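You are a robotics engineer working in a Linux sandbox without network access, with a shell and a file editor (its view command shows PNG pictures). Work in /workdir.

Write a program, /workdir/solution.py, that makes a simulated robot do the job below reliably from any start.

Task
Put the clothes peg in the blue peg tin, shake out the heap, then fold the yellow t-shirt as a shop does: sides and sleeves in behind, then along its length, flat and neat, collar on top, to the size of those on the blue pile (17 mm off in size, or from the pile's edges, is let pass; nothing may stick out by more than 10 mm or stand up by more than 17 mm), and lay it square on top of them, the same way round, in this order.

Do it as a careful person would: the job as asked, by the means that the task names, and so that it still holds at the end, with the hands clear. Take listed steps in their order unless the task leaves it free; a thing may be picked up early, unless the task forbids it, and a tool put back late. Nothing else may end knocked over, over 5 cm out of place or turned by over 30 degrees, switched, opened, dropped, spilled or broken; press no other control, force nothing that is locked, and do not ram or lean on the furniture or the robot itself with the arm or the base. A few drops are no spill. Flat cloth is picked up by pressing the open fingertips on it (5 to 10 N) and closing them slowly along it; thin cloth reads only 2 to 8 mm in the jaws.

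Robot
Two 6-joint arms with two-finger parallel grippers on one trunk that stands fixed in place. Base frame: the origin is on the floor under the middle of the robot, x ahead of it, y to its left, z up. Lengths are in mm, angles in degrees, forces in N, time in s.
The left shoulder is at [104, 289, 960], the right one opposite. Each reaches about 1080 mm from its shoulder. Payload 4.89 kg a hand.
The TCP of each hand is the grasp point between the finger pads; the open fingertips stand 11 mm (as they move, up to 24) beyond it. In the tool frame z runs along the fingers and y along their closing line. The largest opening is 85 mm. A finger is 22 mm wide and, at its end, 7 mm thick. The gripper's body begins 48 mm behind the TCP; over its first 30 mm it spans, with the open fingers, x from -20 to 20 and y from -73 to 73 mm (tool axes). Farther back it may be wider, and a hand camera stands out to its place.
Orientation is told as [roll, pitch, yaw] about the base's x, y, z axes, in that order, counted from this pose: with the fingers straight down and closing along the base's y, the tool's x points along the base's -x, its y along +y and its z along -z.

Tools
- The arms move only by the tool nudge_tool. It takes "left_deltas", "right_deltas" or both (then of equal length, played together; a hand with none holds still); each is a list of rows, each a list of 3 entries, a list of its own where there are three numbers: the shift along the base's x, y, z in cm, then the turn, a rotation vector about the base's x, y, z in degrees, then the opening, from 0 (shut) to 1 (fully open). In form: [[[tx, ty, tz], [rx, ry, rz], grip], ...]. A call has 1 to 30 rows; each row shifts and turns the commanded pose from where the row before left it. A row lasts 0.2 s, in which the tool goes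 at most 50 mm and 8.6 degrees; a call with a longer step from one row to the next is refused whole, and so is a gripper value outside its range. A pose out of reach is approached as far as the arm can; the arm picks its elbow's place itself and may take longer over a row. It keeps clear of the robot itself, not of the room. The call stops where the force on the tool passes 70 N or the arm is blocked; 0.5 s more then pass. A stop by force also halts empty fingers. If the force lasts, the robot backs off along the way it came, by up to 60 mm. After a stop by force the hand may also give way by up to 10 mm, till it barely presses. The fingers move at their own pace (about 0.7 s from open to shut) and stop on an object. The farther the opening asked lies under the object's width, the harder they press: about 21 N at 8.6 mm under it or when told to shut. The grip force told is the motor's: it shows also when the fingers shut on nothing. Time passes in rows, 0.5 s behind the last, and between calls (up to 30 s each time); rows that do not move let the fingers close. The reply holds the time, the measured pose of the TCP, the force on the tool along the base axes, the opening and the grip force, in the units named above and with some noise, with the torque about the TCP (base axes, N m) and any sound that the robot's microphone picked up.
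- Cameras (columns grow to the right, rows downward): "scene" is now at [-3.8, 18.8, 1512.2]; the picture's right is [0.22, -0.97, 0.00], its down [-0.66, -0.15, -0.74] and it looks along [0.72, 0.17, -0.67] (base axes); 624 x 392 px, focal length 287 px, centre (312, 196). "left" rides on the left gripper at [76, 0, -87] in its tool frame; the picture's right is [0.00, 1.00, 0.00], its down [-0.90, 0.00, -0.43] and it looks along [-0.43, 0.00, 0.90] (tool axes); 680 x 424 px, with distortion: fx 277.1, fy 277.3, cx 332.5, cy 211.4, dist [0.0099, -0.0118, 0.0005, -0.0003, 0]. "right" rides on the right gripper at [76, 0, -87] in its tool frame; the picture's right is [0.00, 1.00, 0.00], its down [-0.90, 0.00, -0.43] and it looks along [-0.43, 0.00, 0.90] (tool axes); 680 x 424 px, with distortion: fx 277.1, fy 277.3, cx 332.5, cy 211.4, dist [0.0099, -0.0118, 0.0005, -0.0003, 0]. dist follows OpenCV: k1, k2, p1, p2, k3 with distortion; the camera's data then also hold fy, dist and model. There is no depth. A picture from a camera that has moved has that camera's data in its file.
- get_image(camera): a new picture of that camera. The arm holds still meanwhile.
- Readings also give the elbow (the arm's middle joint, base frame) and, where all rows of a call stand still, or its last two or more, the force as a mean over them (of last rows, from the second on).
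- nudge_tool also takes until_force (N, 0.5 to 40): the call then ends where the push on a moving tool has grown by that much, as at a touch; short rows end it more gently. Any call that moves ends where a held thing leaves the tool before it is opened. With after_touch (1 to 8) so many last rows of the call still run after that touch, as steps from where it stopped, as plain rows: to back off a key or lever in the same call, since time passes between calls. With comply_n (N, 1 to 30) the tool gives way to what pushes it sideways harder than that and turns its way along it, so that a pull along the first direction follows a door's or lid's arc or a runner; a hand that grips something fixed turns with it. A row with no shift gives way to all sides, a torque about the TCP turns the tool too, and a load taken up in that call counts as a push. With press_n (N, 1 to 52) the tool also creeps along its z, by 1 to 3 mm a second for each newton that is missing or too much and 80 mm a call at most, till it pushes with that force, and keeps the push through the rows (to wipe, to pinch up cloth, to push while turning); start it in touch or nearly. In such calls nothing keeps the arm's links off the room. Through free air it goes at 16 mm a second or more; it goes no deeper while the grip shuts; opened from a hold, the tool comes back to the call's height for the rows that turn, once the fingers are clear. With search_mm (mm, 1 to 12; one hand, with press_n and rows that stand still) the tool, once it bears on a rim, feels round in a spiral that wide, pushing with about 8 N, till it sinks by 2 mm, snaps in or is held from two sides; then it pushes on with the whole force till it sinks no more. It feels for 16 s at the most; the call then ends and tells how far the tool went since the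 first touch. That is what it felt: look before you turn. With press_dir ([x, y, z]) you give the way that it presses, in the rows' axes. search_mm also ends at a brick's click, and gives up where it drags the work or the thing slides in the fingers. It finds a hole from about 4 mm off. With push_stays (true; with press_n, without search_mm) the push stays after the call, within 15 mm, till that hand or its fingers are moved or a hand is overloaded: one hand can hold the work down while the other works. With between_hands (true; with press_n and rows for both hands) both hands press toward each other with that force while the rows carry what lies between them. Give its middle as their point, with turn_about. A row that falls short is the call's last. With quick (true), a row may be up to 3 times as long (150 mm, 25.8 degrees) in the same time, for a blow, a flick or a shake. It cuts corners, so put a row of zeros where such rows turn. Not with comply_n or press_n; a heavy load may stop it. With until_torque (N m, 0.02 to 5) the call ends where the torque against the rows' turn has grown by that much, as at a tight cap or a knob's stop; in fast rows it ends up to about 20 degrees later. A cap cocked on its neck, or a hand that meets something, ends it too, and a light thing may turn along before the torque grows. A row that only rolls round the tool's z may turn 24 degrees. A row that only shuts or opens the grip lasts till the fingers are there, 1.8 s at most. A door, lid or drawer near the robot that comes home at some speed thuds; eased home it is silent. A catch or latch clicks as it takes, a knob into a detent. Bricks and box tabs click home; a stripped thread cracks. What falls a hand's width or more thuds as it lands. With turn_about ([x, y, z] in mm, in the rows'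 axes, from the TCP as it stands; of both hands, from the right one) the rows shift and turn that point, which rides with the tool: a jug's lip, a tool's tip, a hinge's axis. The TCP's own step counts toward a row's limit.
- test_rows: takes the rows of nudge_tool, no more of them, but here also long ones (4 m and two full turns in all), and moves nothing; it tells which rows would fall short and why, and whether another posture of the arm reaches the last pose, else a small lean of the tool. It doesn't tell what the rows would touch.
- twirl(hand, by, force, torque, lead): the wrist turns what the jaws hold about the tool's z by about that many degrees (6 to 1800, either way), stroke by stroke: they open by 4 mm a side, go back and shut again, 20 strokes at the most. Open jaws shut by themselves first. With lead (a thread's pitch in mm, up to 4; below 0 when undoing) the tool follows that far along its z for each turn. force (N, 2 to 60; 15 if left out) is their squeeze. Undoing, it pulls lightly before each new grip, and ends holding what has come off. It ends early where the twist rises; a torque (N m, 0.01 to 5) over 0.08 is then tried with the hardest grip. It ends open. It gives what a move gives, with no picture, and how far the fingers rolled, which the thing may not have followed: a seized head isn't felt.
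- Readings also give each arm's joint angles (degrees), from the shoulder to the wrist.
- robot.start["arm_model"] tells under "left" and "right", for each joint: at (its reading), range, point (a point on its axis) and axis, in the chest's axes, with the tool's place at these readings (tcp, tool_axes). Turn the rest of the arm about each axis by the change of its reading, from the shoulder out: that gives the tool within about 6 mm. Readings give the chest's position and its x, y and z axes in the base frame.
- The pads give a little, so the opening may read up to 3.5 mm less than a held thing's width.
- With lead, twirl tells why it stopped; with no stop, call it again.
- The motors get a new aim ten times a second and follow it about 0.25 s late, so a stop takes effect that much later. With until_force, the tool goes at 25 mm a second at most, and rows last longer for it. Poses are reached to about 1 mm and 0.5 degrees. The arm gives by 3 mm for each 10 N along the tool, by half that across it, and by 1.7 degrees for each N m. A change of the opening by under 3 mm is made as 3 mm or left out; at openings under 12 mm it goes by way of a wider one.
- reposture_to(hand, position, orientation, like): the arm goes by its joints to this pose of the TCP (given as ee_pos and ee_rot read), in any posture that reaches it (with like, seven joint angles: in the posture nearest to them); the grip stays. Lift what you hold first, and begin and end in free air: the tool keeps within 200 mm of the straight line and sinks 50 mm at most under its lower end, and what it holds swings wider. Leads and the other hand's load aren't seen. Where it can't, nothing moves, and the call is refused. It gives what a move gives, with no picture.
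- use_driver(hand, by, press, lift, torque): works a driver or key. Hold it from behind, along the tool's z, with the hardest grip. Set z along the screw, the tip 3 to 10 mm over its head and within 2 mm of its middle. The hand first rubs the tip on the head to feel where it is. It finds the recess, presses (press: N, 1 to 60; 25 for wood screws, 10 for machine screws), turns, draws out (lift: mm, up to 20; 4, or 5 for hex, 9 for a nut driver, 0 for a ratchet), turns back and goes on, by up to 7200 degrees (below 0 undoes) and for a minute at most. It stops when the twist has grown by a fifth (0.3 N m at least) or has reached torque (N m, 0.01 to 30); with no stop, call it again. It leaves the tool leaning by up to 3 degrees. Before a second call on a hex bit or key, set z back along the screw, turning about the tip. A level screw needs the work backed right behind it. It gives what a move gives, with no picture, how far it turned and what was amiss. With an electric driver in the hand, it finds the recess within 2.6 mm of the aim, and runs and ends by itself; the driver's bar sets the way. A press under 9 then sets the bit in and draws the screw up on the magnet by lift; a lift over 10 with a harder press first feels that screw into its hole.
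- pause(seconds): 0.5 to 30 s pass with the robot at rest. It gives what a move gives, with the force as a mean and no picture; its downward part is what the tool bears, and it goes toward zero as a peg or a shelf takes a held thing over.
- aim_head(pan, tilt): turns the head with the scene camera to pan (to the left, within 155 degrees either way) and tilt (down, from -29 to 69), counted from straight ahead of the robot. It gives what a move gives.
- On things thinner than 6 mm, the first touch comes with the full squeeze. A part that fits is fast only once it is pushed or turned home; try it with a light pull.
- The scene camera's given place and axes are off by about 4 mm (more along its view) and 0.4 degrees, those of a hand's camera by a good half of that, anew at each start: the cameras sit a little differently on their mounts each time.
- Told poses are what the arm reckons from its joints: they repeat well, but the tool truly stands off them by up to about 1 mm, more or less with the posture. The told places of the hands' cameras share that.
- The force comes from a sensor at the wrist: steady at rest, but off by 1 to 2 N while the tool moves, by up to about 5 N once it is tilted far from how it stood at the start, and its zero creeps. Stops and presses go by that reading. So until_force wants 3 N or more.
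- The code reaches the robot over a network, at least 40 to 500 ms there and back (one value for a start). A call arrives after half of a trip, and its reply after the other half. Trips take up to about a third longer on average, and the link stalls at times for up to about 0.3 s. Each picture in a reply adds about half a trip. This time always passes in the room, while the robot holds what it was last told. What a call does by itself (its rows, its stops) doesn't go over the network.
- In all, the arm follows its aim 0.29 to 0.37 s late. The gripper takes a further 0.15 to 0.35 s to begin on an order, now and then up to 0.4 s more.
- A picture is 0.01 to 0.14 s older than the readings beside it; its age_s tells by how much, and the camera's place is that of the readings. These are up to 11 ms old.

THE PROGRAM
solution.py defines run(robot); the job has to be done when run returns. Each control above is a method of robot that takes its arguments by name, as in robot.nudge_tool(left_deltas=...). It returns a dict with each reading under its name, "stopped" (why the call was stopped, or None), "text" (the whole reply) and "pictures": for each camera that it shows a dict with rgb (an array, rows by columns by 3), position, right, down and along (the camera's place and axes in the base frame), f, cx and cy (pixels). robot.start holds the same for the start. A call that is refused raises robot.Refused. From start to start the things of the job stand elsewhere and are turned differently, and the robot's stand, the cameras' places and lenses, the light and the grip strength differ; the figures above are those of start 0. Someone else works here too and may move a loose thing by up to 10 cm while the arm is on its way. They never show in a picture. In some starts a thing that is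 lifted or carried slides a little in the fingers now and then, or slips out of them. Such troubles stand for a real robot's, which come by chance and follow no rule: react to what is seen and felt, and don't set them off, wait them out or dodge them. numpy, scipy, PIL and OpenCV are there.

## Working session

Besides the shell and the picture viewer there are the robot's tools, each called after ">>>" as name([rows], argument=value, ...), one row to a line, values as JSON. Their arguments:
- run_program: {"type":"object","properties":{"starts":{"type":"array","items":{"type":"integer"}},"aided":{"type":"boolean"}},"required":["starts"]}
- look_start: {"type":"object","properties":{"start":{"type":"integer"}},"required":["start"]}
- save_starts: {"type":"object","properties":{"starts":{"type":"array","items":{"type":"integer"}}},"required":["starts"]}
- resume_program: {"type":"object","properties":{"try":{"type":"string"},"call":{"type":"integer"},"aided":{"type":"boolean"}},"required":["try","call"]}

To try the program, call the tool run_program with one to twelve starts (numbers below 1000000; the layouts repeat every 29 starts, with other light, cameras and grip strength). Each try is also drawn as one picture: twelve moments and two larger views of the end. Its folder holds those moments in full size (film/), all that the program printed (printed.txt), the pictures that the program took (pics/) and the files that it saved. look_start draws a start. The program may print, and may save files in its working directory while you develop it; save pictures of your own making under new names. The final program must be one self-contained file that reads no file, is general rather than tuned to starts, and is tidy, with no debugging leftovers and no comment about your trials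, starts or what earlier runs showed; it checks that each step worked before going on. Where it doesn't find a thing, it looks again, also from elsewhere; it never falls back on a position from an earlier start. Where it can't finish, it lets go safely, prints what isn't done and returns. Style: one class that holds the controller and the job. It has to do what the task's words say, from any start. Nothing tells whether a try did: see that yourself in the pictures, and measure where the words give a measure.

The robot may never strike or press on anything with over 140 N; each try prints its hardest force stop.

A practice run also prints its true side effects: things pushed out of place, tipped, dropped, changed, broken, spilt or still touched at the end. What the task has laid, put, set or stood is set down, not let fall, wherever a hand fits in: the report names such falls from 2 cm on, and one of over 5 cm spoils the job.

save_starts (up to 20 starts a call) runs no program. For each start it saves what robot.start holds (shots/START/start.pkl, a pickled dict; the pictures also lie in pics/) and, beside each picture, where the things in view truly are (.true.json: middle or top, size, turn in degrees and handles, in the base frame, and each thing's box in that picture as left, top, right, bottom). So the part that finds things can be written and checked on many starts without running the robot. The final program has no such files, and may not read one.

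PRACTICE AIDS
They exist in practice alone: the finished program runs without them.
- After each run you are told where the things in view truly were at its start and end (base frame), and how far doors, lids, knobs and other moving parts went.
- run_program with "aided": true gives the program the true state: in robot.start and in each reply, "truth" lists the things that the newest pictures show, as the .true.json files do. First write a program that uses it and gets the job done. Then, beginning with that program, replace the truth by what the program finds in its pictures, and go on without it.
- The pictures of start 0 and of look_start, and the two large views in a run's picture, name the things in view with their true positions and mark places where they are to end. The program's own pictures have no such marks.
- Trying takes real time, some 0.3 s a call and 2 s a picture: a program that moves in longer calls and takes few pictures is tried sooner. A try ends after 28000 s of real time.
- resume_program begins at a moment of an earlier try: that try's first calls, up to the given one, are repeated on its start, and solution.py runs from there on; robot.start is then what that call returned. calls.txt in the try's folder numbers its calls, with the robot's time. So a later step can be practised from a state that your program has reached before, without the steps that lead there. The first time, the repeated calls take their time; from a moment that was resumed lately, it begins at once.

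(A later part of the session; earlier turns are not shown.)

>>> run_program(starts=[0,1,2,3,4,5,7,8,9,11,12,15], aided=true)

```text
start 0: the program ran to its end; ended at 119 s after 53 calls; force stops 0; side effects: cook tee is still touched; picture: runs/013_start0/film.png
truly, at the start (base frame, mm): clothes peg middle [817.0, 438.0, 745.0], turned -122.0 degrees; peg tin top [920.0, 540.0, 744.0], turned -90.0 degrees; yellow t-shirt middle [807.0, 36.0, 772.0], its own corners (two of the hem, then the upper outer ends) [[886.0, 40.0, 741.0], [814.0, 31.0, 741.0], [758.0, 134.0, 741.0], [862.0, -41.0, 741.0]], the middle of its top edge [723.0, 58.0, 745.0], 21% lying open
truly, at the end (base frame, mm): clothes peg middle [919.0, 541.0, 749.0], turned -90.0 degrees; peg tin top [920.0, 540.0, 744.0], turned -90.0 degrees; yellow t-shirt middle [796.0, 223.0, 753.0], its own corners (two of the hem, then the upper outer ends) [[637.0, 121.0, 780.0], [905.0, 22.0, 786.0], [985.0, 269.0, 751.0], [680.0, 268.0, 764.0]], the middle of its top edge [824.0, 310.0, 748.0], 68% lying open; folded blue t-shirt middle [835.0, -223.0, 750.0], turned -101.0 degrees; folded blue t-shirt middle [825.0, -219.0, 771.0], turned -99.0 degrees
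truly, parts that move: pizza box lid flap turns from 90 (shut) to 0 (open) degrees: 0 at the start, 0 to 0 on the way, 0 at the end; pizza box lid turns from 90 (shut) to 0 (open) degrees: 0 at the start, 0 to 0 on the way, 0 at the end; pizza box right lid wing turns from 90 (shut) to 0 (open) degrees: 0 at the start, 0 to 0 on the way, 0 at the end; pizza box left lid wing turns from 90 (shut) to 0 (open) degrees: 0 at the start, 0 to 0 on the way, 0 at the end
FAILED lay_by_hem ValueError('a move was cut short: out of reach')

start 1: the program ran to its end; ended at 152 s after 66 calls; force stops 0; side effects: cook tee is still touched; picture: runs/013_start1/film.png
truly, at the start (base frame, mm): clothes peg middle [792.0, 417.0, 745.0], turned -99.0 degrees; peg tin top [920.0, 540.0, 744.0], turned -90.0 degrees; yellow t-shirt middle [813.0, 54.0, 772.0], its own corners (two of the hem, then the upper outer ends) [[734.0, 50.0, 741.0], [806.0, 59.0, 741.0], [862.0, -44.0, 741.0], [758.0, 131.0, 741.0]], the middle of its top edge [897.0, 32.0, 745.0], 20% lying open
truly, at the end (base frame, mm): clothes peg middle [920.0, 542.0, 749.0], turned -90.0 degrees; peg tin top [920.0, 540.0, 744.0], turned -90.0 degrees; yellow t-shirt middle [808.0, 170.0, 755.0], its own corners (two of the hem, then the upper outer ends) [[647.0, 14.0, 756.0], [934.0, 41.0, 769.0], [999.0, 283.0, 752.0], [685.0, 283.0, 799.0]], the middle of its top edge [806.0, 341.0, 752.0], 72% lying open; blue peg tin middle [920.0, 540.0, 755.0], turned -90.0 degrees; red napkin middle [1131.0, 476.0, 758.0], its own corners [[1149.0, 469.0, 748.0], [1183.0, 395.0, 750.0], [1109.0, 361.0, 741.0], [1029.0, 578.0, 741.0]], 33% lying open; red fry carton middle [860.0,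 740.0, 752.0], turned -90.0 degrees
truly, parts that move: pizza box lid flap turns from 90 (shut) to 0 (open) degrees: 0 at the start, 0 to 0 on the way, 0 at the end; pizza box lid turns from 90 (shut) to 0 (open) degrees: 0 at the start, 0 to 0 on the way, 0 at the end; pizza box right lid wing turns from 90 (shut) to 0 (open) degrees: 0 at the start, 0 to 0 on the way, 0 at the end; pizza box left lid wing turns from 90 (shut) to 0 (open) degrees: 0 at the start, 0 to 0 on the way, 0 at the end
FAILED lay_by_shoulders ValueError('a move was cut short: out of reach')

start 2: the program ran to its end; ended at 254 s after 114 calls; force stops 0; side effects: none; picture: runs/013_start2/film.png
truly, at the start (base frame, mm): clothes peg middle [784.0, 458.0, 745.0], turned -87.0 degrees; peg tin top [920.0, 540.0, 744.0], turned -90.0 degrees; yellow t-shirt middle [813.0, 54.0, 772.0], its own corners (two of the hem, then the upper outer ends) [[734.0, 50.0, 741.0], [806.0, 59.0, 741.0], [862.0, -44.0, 741.0], [758.0, 131.0, 741.0]], the middle of its top edge [897.0, 32.0, 745.0], 20% lying open
truly, at the end (base frame, mm): clothes peg middle [920.0, 539.0, 749.0], turned -90.0 degrees; peg tin top [920.0, 540.0, 744.0], turned -90.0 degrees; yellow t-shirt middle [820.0, -256.0, 798.0], its own corners (two of the hem, then the upper outer ends) [[919.0, -243.0, 783.0], [762.0, -189.0, 763.0], [872.0, -403.0, 780.0], [799.0, -342.0, 783.0]], the middle of its top edge [892.0, -220.0, 807.0], 24% lying open; folded blue t-shirt middle [841.0, -298.0, 771.0], turned -94.0 degrees; folded blue t-shirt middle [851.0, -299.0, 750.0], turned -97.0 degrees
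truly, parts that move: pizza box lid flap turns from 90 (shut) to 0 (open) degrees: 0 at the start, 0 to 0 on the way, 0 at the end; pizza box lid turns from 90 (shut) to 0 (open) degrees: 0 at the start, 0 to 0 on the way, 0 at the end; pizza box right lid wing turns from 90 (shut) to 0 (open) degrees: 0 at the start, 0 to 0 on the way, 0 at the end; pizza box left lid wing turns from 90 (shut) to 0 (open) degrees: 0 at the start, 0 to 0 on the way, 0 at the end

start 3: the program ran to its end; ended at 196 s after 78 calls; force stops 0; side effects: cook tee is still touched; picture: runs/013_start3/film.png
truly, at the start (base frame, mm): clothes peg middle [861.0, 412.0, 745.0], turned -111.0 degrees; peg tin top [920.0, 540.0, 744.0], turned -90.0 degrees; yellow t-shirt middle [813.0, 54.0, 772.0], its own corners (two of the hem, then the upper outer ends) [[734.0, 50.0, 741.0], [806.0, 59.0, 741.0], [862.0, -44.0, 741.0], [758.0, 131.0, 741.0]], the middle of its top edge [897.0, 32.0, 745.0], 20% lying open
truly, at the end (base frame, mm): clothes peg middle [919.0, 542.0, 749.0], turned -90.0 degrees; peg tin top [920.0, 540.0, 744.0], turned -90.0 degrees; yellow t-shirt middle [788.0, 158.0, 757.0], its own corners (two of the hem, then the upper outer ends) [[629.0, -10.0, 770.0], [919.0, 26.0, 761.0], [945.0, 268.0, 745.0], [629.0, 246.0, 776.0]], the middle of its top edge [783.0, 310.0, 762.0], 71% lying open; blue peg tin middle [920.0, 540.0, 755.0], turned -90.0 degrees; red napkin middle [1131.0, 476.0, 758.0], its own corners [[1149.0, 469.0, 748.0], [1183.0, 395.0, 750.0], [1109.0, 361.0, 741.0], [1029.0, 578.0, 741.0]], 33% lying open
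truly, parts that move: pizza box lid flap turns from 90 (shut) to 0 (open) degrees: 0 at the start, 0 to 0 on the way, 0 at the end; pizza box lid turns from 90 (shut) to 0 (open) degrees: 0 at the start, 0 to 0 on the way, 0 at the end; pizza box right lid wing turns from 90 (shut) to 0 (open) degrees: 0 at the start, 0 to 0 on the way, 0 at the end
FAILED lay_by_shoulders ValueError('a move was cut short: out of reach')

start 4: the program ran to its end; ended at 197 s after 77 calls; force stops 0; side effects: cook tee is still touched; picture: runs/013_start4/film.png
truly, at the start (base frame, mm): clothes peg middle [878.0, 439.0, 745.0], turned -75.0 degrees; peg tin top [920.0, 540.0, 744.0], turned -90.0 degrees; yellow t-shirt middle [813.0, 54.0, 772.0], its own corners (two of the hem, then the upper outer ends) [[734.0, 50.0, 741.0], [806.0, 59.0, 741.0], [862.0, -44.0, 741.0], [758.0, 131.0, 741.0]], the middle of its top edge [897.0, 32.0, 745.0], 20% lying open; folded blue t-shirt middle [768.0, -245.0, 771.0], turned -65.0 degrees; folded blue t-shirt middle [775.0, -239.0, 750.0], turned -67.0 degrees
truly, at the end (base frame, mm): clothes peg middle [917.0, 542.0, 749.0], turned -90.0 degrees; peg tin top [920.0, 540.0, 744.0], turned -90.0 degrees; yellow t-shirt middle [785.0, 154.0, 755.0], its own corners (two of the hem, then the upper outer ends) [[638.0, 8.0, 764.0], [923.0, 31.0, 748.0], [943.0, 242.0, 741.0], [628.0, 243.0, 741.0]], the middle of its top edge [786.0, 308.0, 760.0], 74% lying open; blue peg tin middle [920.0, 540.0, 755.0], turned -90.0 degrees; red napkin middle [1131.0, 476.0, 758.0], its own corners [[1149.0, 469.0, 748.0], [1183.0, 395.0, 750.0], [1109.0, 361.0, 741.0], [1029.0, 578.0, 741.0]], 33% lying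 open
truly, parts that move: pizza box lid flap turns from 90 (shut) to 0 (open) degrees: 0 at the start, 0 to 0 on the way, 0 at the end; pizza box lid turns from 90 (shut) to 0 (open) degrees: 0 at the start, 0 to 0 on the way, 0 at the end; pizza box right lid wing turns from 90 (shut) to 0 (open) degrees: 0 at the start, 0 to 0 on the way, 0 at the end; pizza box left lid wing turns from 90 (shut) to 0 (open) degrees: 0 at the start, 0 to 0 on the way, 0 at the end
FAILED lay_by_shoulders ValueError('a move was cut short: out of reach')

start 5: the program ran to its end; ended at 294 s after 121 calls; force stops 0; side effects: cook tee is still touched; picture: runs/013_start5/film.png
truly, at the start (base frame, mm): clothes peg middle [929.0, 383.0, 745.0], turned -76.0 degrees; peg tin top [920.0, 540.0, 744.0], turned -90.0 degrees; yellow t-shirt middle [807.0, 36.0, 772.0], its own corners (two of the hem, then the upper outer ends) [[886.0, 40.0, 741.0], [814.0, 31.0, 741.0], [758.0, 134.0, 741.0], [862.0, -41.0, 741.0]], the middle of its top edge [723.0, 58.0, 745.0], 21% lying open; folded blue t-shirt middle [747.0, -334.0, 771.0], turned -88.0 degrees
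truly, at the end (base frame, mm): clothes peg middle [917.0, 537.0, 749.0], turned -90.0 degrees; peg tin top [920.0, 540.0, 744.0], turned -90.0 degrees; yellow t-shirt middle [814.0, 224.0, 756.0], its own corners (two of the hem, then the upper outer ends) [[924.0, 2.0, 742.0], [713.0, 95.0, 742.0], [646.0, 322.0, 755.0], [1018.0, 315.0, 764.0]], the middle of its top edge [822.0, 321.0, 754.0], 66% lying open; blue peg tin middle [920.0, 540.0, 755.0], turned -90.0 degrees; red napkin middle [1131.0, 476.0, 758.0], its own corners [[1149.0, 469.0, 748.0], [1183.0, 395.0, 750.0], [1109.0, 361.0, 741.0], [1029.0, 578.0, 741.0]], 33% lying open; green fry carton middle [1020.0, 740.0, 752.0], turned -90.0 degrees; red fry carton middle [860.0, 740.0, 752.0], turned -90.0 degrees
truly, parts that move: pizza box lid flap turns from 90 (shut) to 0 (open) degrees: 0 at the start, 0 to 0 on the way, 0 at the end; pizza box lid turns from 90 (shut) to 0 (open) degrees: 0 at the start, 0 to 0 on the way, 0 at the end; pizza box right lid wing turns from 90 (shut) to 0 (open) degrees: 0 at the start, 0 to 0 on the way, 0 at the end
FAILED lay_by_hem ValueError('a move was cut short: out of reach')

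start 7: the program ran to its end; ended at 279 s after 152 calls; force stops 0; side effects: cook tee is still touched; picture: runs/013_start7/film.png
truly, at the start (base frame, mm): clothes peg middle [836.0, 448.0, 745.0], turned -110.0 degrees; peg tin top [920.0, 540.0, 744.0], turned -90.0 degrees; yellow t-shirt middle [810.0, 58.0, 775.0], its own corners (two of the hem, then the upper outer ends) [[817.0, 102.0, 741.0], [837.0, 52.0, 742.0], [820.0, -58.0, 741.0], [752.0, 98.0, 741.0]], the middle of its top edge [809.0, 29.0, 796.0], 18% lying open; folded blue t-shirt middle [789.0, -245.0, 771.0], turned -115.0 degrees; folded blue t-shirt middle [798.0, -240.0, 750.0], turned -117.0 degrees
truly, at the end (base frame, mm): clothes peg middle [919.0, 541.0, 749.0], turned -90.0 degrees; peg tin top [920.0, 540.0, 744.0], turned -90.0 degrees; yellow t-shirt middle [782.0, 193.0, 754.0], its own corners (two of the hem, then the upper outer ends) [[640.0, -17.0, 744.0], [911.0, -28.0, 742.0], [944.0, 311.0, 747.0], [616.0, 297.0, 741.0]], the middle of its top edge [791.0, 354.0, 760.0], 80% lying open; blue peg tin middle [920.0, 540.0, 755.0], turned -90.0 degrees; red napkin middle [1131.0, 476.0, 758.0], its own corners [[1149.0, 469.0, 748.0], [1183.0, 395.0, 750.0], [1109.0, 361.0, 741.0], [1029.0, 578.0, 741.0]], 33% lying open; red fry carton middle [860.0, 740.0, 752.0], turned -90.0 degrees; green fry carton middle [1020.0, 740.0, 752.0], turned -90.0 degrees
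truly, parts that move: pizza box lid flap turns from 90 (shut) to 0 (open) degrees: 0 at the start, 0 to 0 on the way, 0 at the end; pizza box lid turns from 90 (shut) to 0 (open) degrees: 0 at the start, 0 to 0 on the way, 0 at the end; pizza box right lid wing turns from 90 (shut) to 0 (open) degrees: 0 at the start, 0 to 0 on the way, 0 at the end
FAILED lay_by_shoulders ValueError('a move was cut short: out of reach')

start 8: the program ran to its end; ended at 273 s after 123 calls; force stops 0; side effects: cook tee is still touched; picture: runs/013_start8/film.png
truly, at the start (base frame, mm): clothes peg middle [900.0, 415.0, 745.0], turned -106.0 degrees; peg tin top [920.0, 540.0, 744.0], turned -90.0 degrees; yellow t-shirt middle [807.0, 36.0, 772.0], its own corners (two of the hem, then the upper outer ends) [[886.0, 40.0, 741.0], [814.0, 31.0, 741.0], [758.0, 134.0, 741.0], [862.0, -41.0, 741.0]], the middle of its top edge [723.0, 58.0, 745.0], 21% lying open; folded blue t-shirt middle [781.0, -363.0, 771.0], turned -109.0 degrees
truly, at the end (base frame, mm): clothes peg middle [919.0, 538.0, 749.0], turned -90.0 degrees; peg tin top [920.0, 540.0, 744.0], turned -90.0 degrees; yellow t-shirt middle [789.0, 179.0, 756.0], its own corners (two of the hem, then the upper outer ends) [[671.0, 0.0, 759.0], [919.0, 0.0, 762.0], [893.0, 299.0, 797.0], [662.0, 250.0, 741.0]], the middle of its top edge [804.0, 343.0, 774.0], 73% lying open; blue peg tin middle [920.0, 540.0, 755.0], turned -90.0 degrees; red napkin middle [1131.0, 476.0, 758.0], its own corners [[1149.0, 469.0, 748.0], [1183.0, 395.0, 750.0], [1109.0, 361.0, 741.0], [1029.0, 578.0, 741.0]], 33% lying open; red fry carton middle [860.0, 740.0, 752.0], turned -90.0 degrees
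truly, parts that move: pizza box lid flap turns from 90 (shut) to 0 (open) degrees: 0 at the start, 0 to 0 on the way, 0 at the end; pizza box lid turns from 90 (shut) to 0 (open) degrees: 0 at the start, 0 to 0 on the way, 0 at the end; pizza box right lid wing turns from 90 (shut) to 0 (open) degrees: 0 at the start, 0 to 0 on the way, 0 at the end
FAILED lay_by_shoulders ValueError('a move was cut short: out of reach')

start 9: the program ran to its end; ended at 304 s after 126 calls; force stops 0; side effects: cook tee is still touched; picture: runs/013_start9/film.png
truly, at the start (base frame, mm): clothes peg middle [881.0, 438.0, 745.0], turned -82.0 degrees; peg tin top [920.0, 540.0, 744.0], turned -90.0 degrees; yellow t-shirt middle [807.0, 36.0, 772.0], its own corners (two of the hem, then the upper outer ends) [[886.0, 41.0, 741.0], [814.0, 32.0, 741.0], [758.0, 134.0, 741.0], [862.0, -41.0, 741.0]], the middle of its top edge [723.0, 58.0, 745.0], 21% lying open; blue peg tin middle [920.0, 540.0, 755.0], turned -90.0 degrees; folded blue t-shirt middle [737.0, -239.0, 771.0], turned -88.0 degrees
truly, at the end (base frame, mm): clothes peg middle [920.0, 539.0, 749.0], turned -90.0 degrees; peg tin top [920.0, 540.0, 744.0], turned -90.0 degrees; yellow t-shirt middle [811.0, 220.0, 744.0], its own corners (two of the hem, then the upper outer ends) [[639.0, 12.0, 753.0], [945.0, -14.0, 751.0], [1054.0, 306.0, 746.0], [608.0, 295.0, 751.0]], the middle of its top edge [826.0, 410.0, 742.0], 92% lying open; blue peg tin middle [920.0, 540.0, 755.0], turned -90.0 degrees; folded blue t-shirt middle [747.0, -235.0, 750.0], turned -91.0 degrees; folded blue t-shirt middle [737.0, -239.0, 771.0], turned -88.0 degrees; red fry carton middle [860.0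, 740.0, 752.0], turned -90.0 degrees; red napkin middle [1131.0, 476.0, 758.0], its own corners [[1148.0, 469.0, 748.0], [1183.0, 396.0, 750.0], [1109.0, 361.0, 741.0], [1029.0, 578.0, 741.0]], 33% lying open
truly, parts that move: pizza box lid flap turns from 90 (shut) to 0 (open) degrees: 0 at the start, 0 to 0 on the way, 0 at the end; pizza box lid turns from 90 (shut) to 0 (open) degrees: 0 at the start, 0 to 0 on the way, 0 at the end; pizza box right lid wing turns from 90 (shut) to 0 (open) degrees: 0 at the start, 0 to 0 on the way, 0 at the end; pizza box left lid wing turns from 90 (shut) to 0 (open) degrees: 0 at the start, 0 to 0 on the way, 0 at the end
FAILED fold_first_side TimeoutError()

start 11: the program ran to its end; ended at 303 s after 134 calls; force stops 0; side effects: cook tee is still touched; picture: runs/013_start11/film.png
truly, at the start (base frame, mm): clothes peg middle [787.0, 456.0, 745.0], turned -67.0 degrees; peg tin top [920.0, 540.0, 744.0], turned -90.0 degrees; yellow t-shirt middle [810.0, 32.0, 775.0], its own corners (two of the hem, then the upper outer ends) [[803.0, -12.0, 741.0], [783.0, 38.0, 742.0], [800.0, 148.0, 741.0], [868.0, -8.0, 741.0]], the middle of its top edge [811.0, 62.0, 796.0], 18% lying open; folded blue t-shirt middle [758.0, -248.0, 771.0], turned -85.0 degrees; folded blue t-shirt middle [770.0, -240.0, 750.0], turned -87.0 degrees; blue peg tin middle [920.0, 540.0, 755.0], turned -90.0 degrees
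truly, at the end (base frame, mm): clothes peg middle [918.0, 540.0, 749.0], turned -90.0 degrees; peg tin top [920.0, 540.0, 744.0], turned -90.0 degrees; yellow t-shirt middle [714.0, 149.0, 749.0], its own corners (two of the hem, then the upper outer ends) [[638.0, -106.0, 744.0], [766.0, 80.0, 753.0], [634.0, 385.0, 770.0], [857.0, 33.0, 741.0]], the middle of its top edge [799.0, 271.0, 752.0], 48% lying open; blue peg tin middle [920.0, 540.0, 755.0], turned -90.0 degrees; folded blue t-shirt middle [770.0, -240.0, 750.0], turned -87.0 degrees; folded blue t-shirt middle [758.0, -248.0, 771.0], turned -85.0 degrees; red napkin middle [1131.0, 476.0, 758.0], its own corners [[1149.0, 469.0, 748.0], [1183.0, 395.0, 750.0], [1109.0, 361.0, 741.0], [1029.0, 578.0, 741.0]], 33% lying open; red fry carton middle [860.0, 740.0, 752.0], turned -90.0 degrees
truly, parts that move: pizza box lid flap turns from 90 (shut) to 0 (open) degrees: 0 at the start, 0 to 0 on the way, 0 at the end; pizza box lid turns from 90 (shut) to 0 (open) degrees: 0 at the start, 0 to 0 on the way, 0 at the end; pizza box right lid wing turns from 90 (shut) to 0 (open) degrees: 0 at the start, 0 to 0 on the way, 0 at the end; pizza box left lid wing turns from 90 (shut) to 0 (open) degrees: 0 at the start, 0 to 0 on the way, 0 at the end
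FAILED lay_by_shoulders TimeoutError()

start 12: the program ran to its end; ended at 304 s after 150 calls; force stops 0; side effects: cook tee is still touched; picture: runs/013_start12/film.png
truly, at the start (base frame, mm): clothes peg middle [834.0, 451.0, 745.0], turned -114.0 degrees; peg tin top [920.0, 540.0, 744.0], turned -90.0 degrees; yellow t-shirt middle [810.0, 58.0, 775.0], its own corners (two of the hem, then the upper outer ends) [[817.0, 102.0, 741.0], [837.0, 52.0, 742.0], [820.0, -58.0, 741.0], [752.0, 98.0, 741.0]], the middle of its top edge [809.0, 29.0, 796.0], 18% lying open; folded blue t-shirt middle [844.0, -220.0, 771.0], turned -100.0 degrees; folded blue t-shirt middle [854.0, -223.0, 750.0], turned -103.0 degrees; blue peg tin middle [920.0, 540.0, 755.0], turned -90.0 degrees
truly, at the end (base frame, mm): clothes peg middle [920.0, 541.0, 749.0], turned -90.0 degrees; peg tin top [920.0, 540.0, 744.0], turned -90.0 degrees; yellow t-shirt middle [806.0, 177.0, 745.0], its own corners (two of the hem, then the upper outer ends) [[639.0, -36.0, 742.0], [939.0, -24.0, 742.0], [970.0, 270.0, 741.0], [699.0, 314.0, 752.0]], the middle of its top edge [805.0, 369.0, 742.0], 86% lying open; folded blue t-shirt middle [854.0, -223.0, 750.0], turned -103.0 degrees; folded blue t-shirt middle [844.0, -220.0, 771.0], turned -100.0 degrees; blue peg tin middle [920.0, 540.0, 755.0], turned -90.0 degrees; red fry carton middle [860.0, 740.0, 752.0], turned -90.0 degrees; red napkin middle [1131.0, 476.0, 758.0], its own corners [[1149.0, 469.0, 748.0], [1183.0, 395.0, 750.0], [1109.0, 361.0, 741.0], [1029.0, 578.0, 741.0]], 33% lying open
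truly, parts that move: pizza box lid flap turns from 90 (shut) to 0 (open) degrees: 0 at the start, 0 to 0 on the way, 0 at the end; pizza box lid turns from 90 (shut) to 0 (open) degrees: 0 at the start, 0 to 0 on the way, 0 at the end; pizza box right lid wing turns from 90 (shut) to 0 (open) degrees: 0 at the start, 0 to 0 on the way, 0 at the end; pizza box left lid wing turns from 90 (shut) to 0 (open) degrees: 0 at the start, 0 to 0 on the way, 0 at the end
FAILED fold_first_side TimeoutError()

start 15: the program ran to its end; ended at 301 s after 135 calls; force stops 0; side effects: cook tee is still touched; picture: runs/013_start15/film.png
truly, at the start (base frame, mm): clothes peg middle [824.0, 456.0, 745.0], turned -116.0 degrees; peg tin top [920.0, 540.0, 744.0], turned -90.0 degrees; yellow t-shirt middle [810.0, 32.0, 775.0], its own corners (two of the hem, then the upper outer ends) [[803.0, -12.0, 741.0], [783.0, 38.0, 742.0], [800.0, 148.0, 741.0], [868.0, -8.0, 741.0]], the middle of its top edge [811.0, 62.0, 796.0], 18% lying open
truly, at the end (base frame, mm): clothes peg middle [919.0, 539.0, 749.0], turned -90.0 degrees; peg tin top [920.0, 540.0, 744.0], turned -90.0 degrees; yellow t-shirt middle [804.0, 148.0, 988.0], its own corners (two of the hem, then the upper outer ends) [[781.0, 82.0, 1159.0], [784.0, 144.0, 1152.0], [850.0, 139.0, 864.0], [756.0, 130.0, 845.0]], the middle of its top edge [839.0, 153.0, 816.0], 13% lying open
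truly, parts that move: pizza box lid flap turns from 90 (shut) to 0 (open) degrees: 0 at the start, 0 to 0 on the way, 0 at the end; pizza box lid turns from 90 (shut) to 0 (open) degrees: 0 at the start, 0 to 0 on the way, 0 at the end; pizza box right lid wing turns from 90 (shut) to 0 (open) degrees: 0 at the start, 0 to 0 on the way, 0 at the end; pizza box left lid wing turns from 90 (shut) to 0 (open) degrees: 0 at the start, 0 to 0 on the way, 0 at the end
FAILED lay_by_hem TimeoutError()
```

```bash
cd /workdir && wc -l dev/src.py dev/tail.py && ls runs | tail -20
```

```text
  889 dev/src.py
   74 dev/tail.py
  963 total
012_start16
012_start2
012_start3
012_start4
012_start5
012_start7
012_start8
012_start9
013_start0
013_start1
013_start11
013_start12
013_start15
013_start2
013_start3
013_start4
013_start5
013_start7
013_start8
013_start9
```

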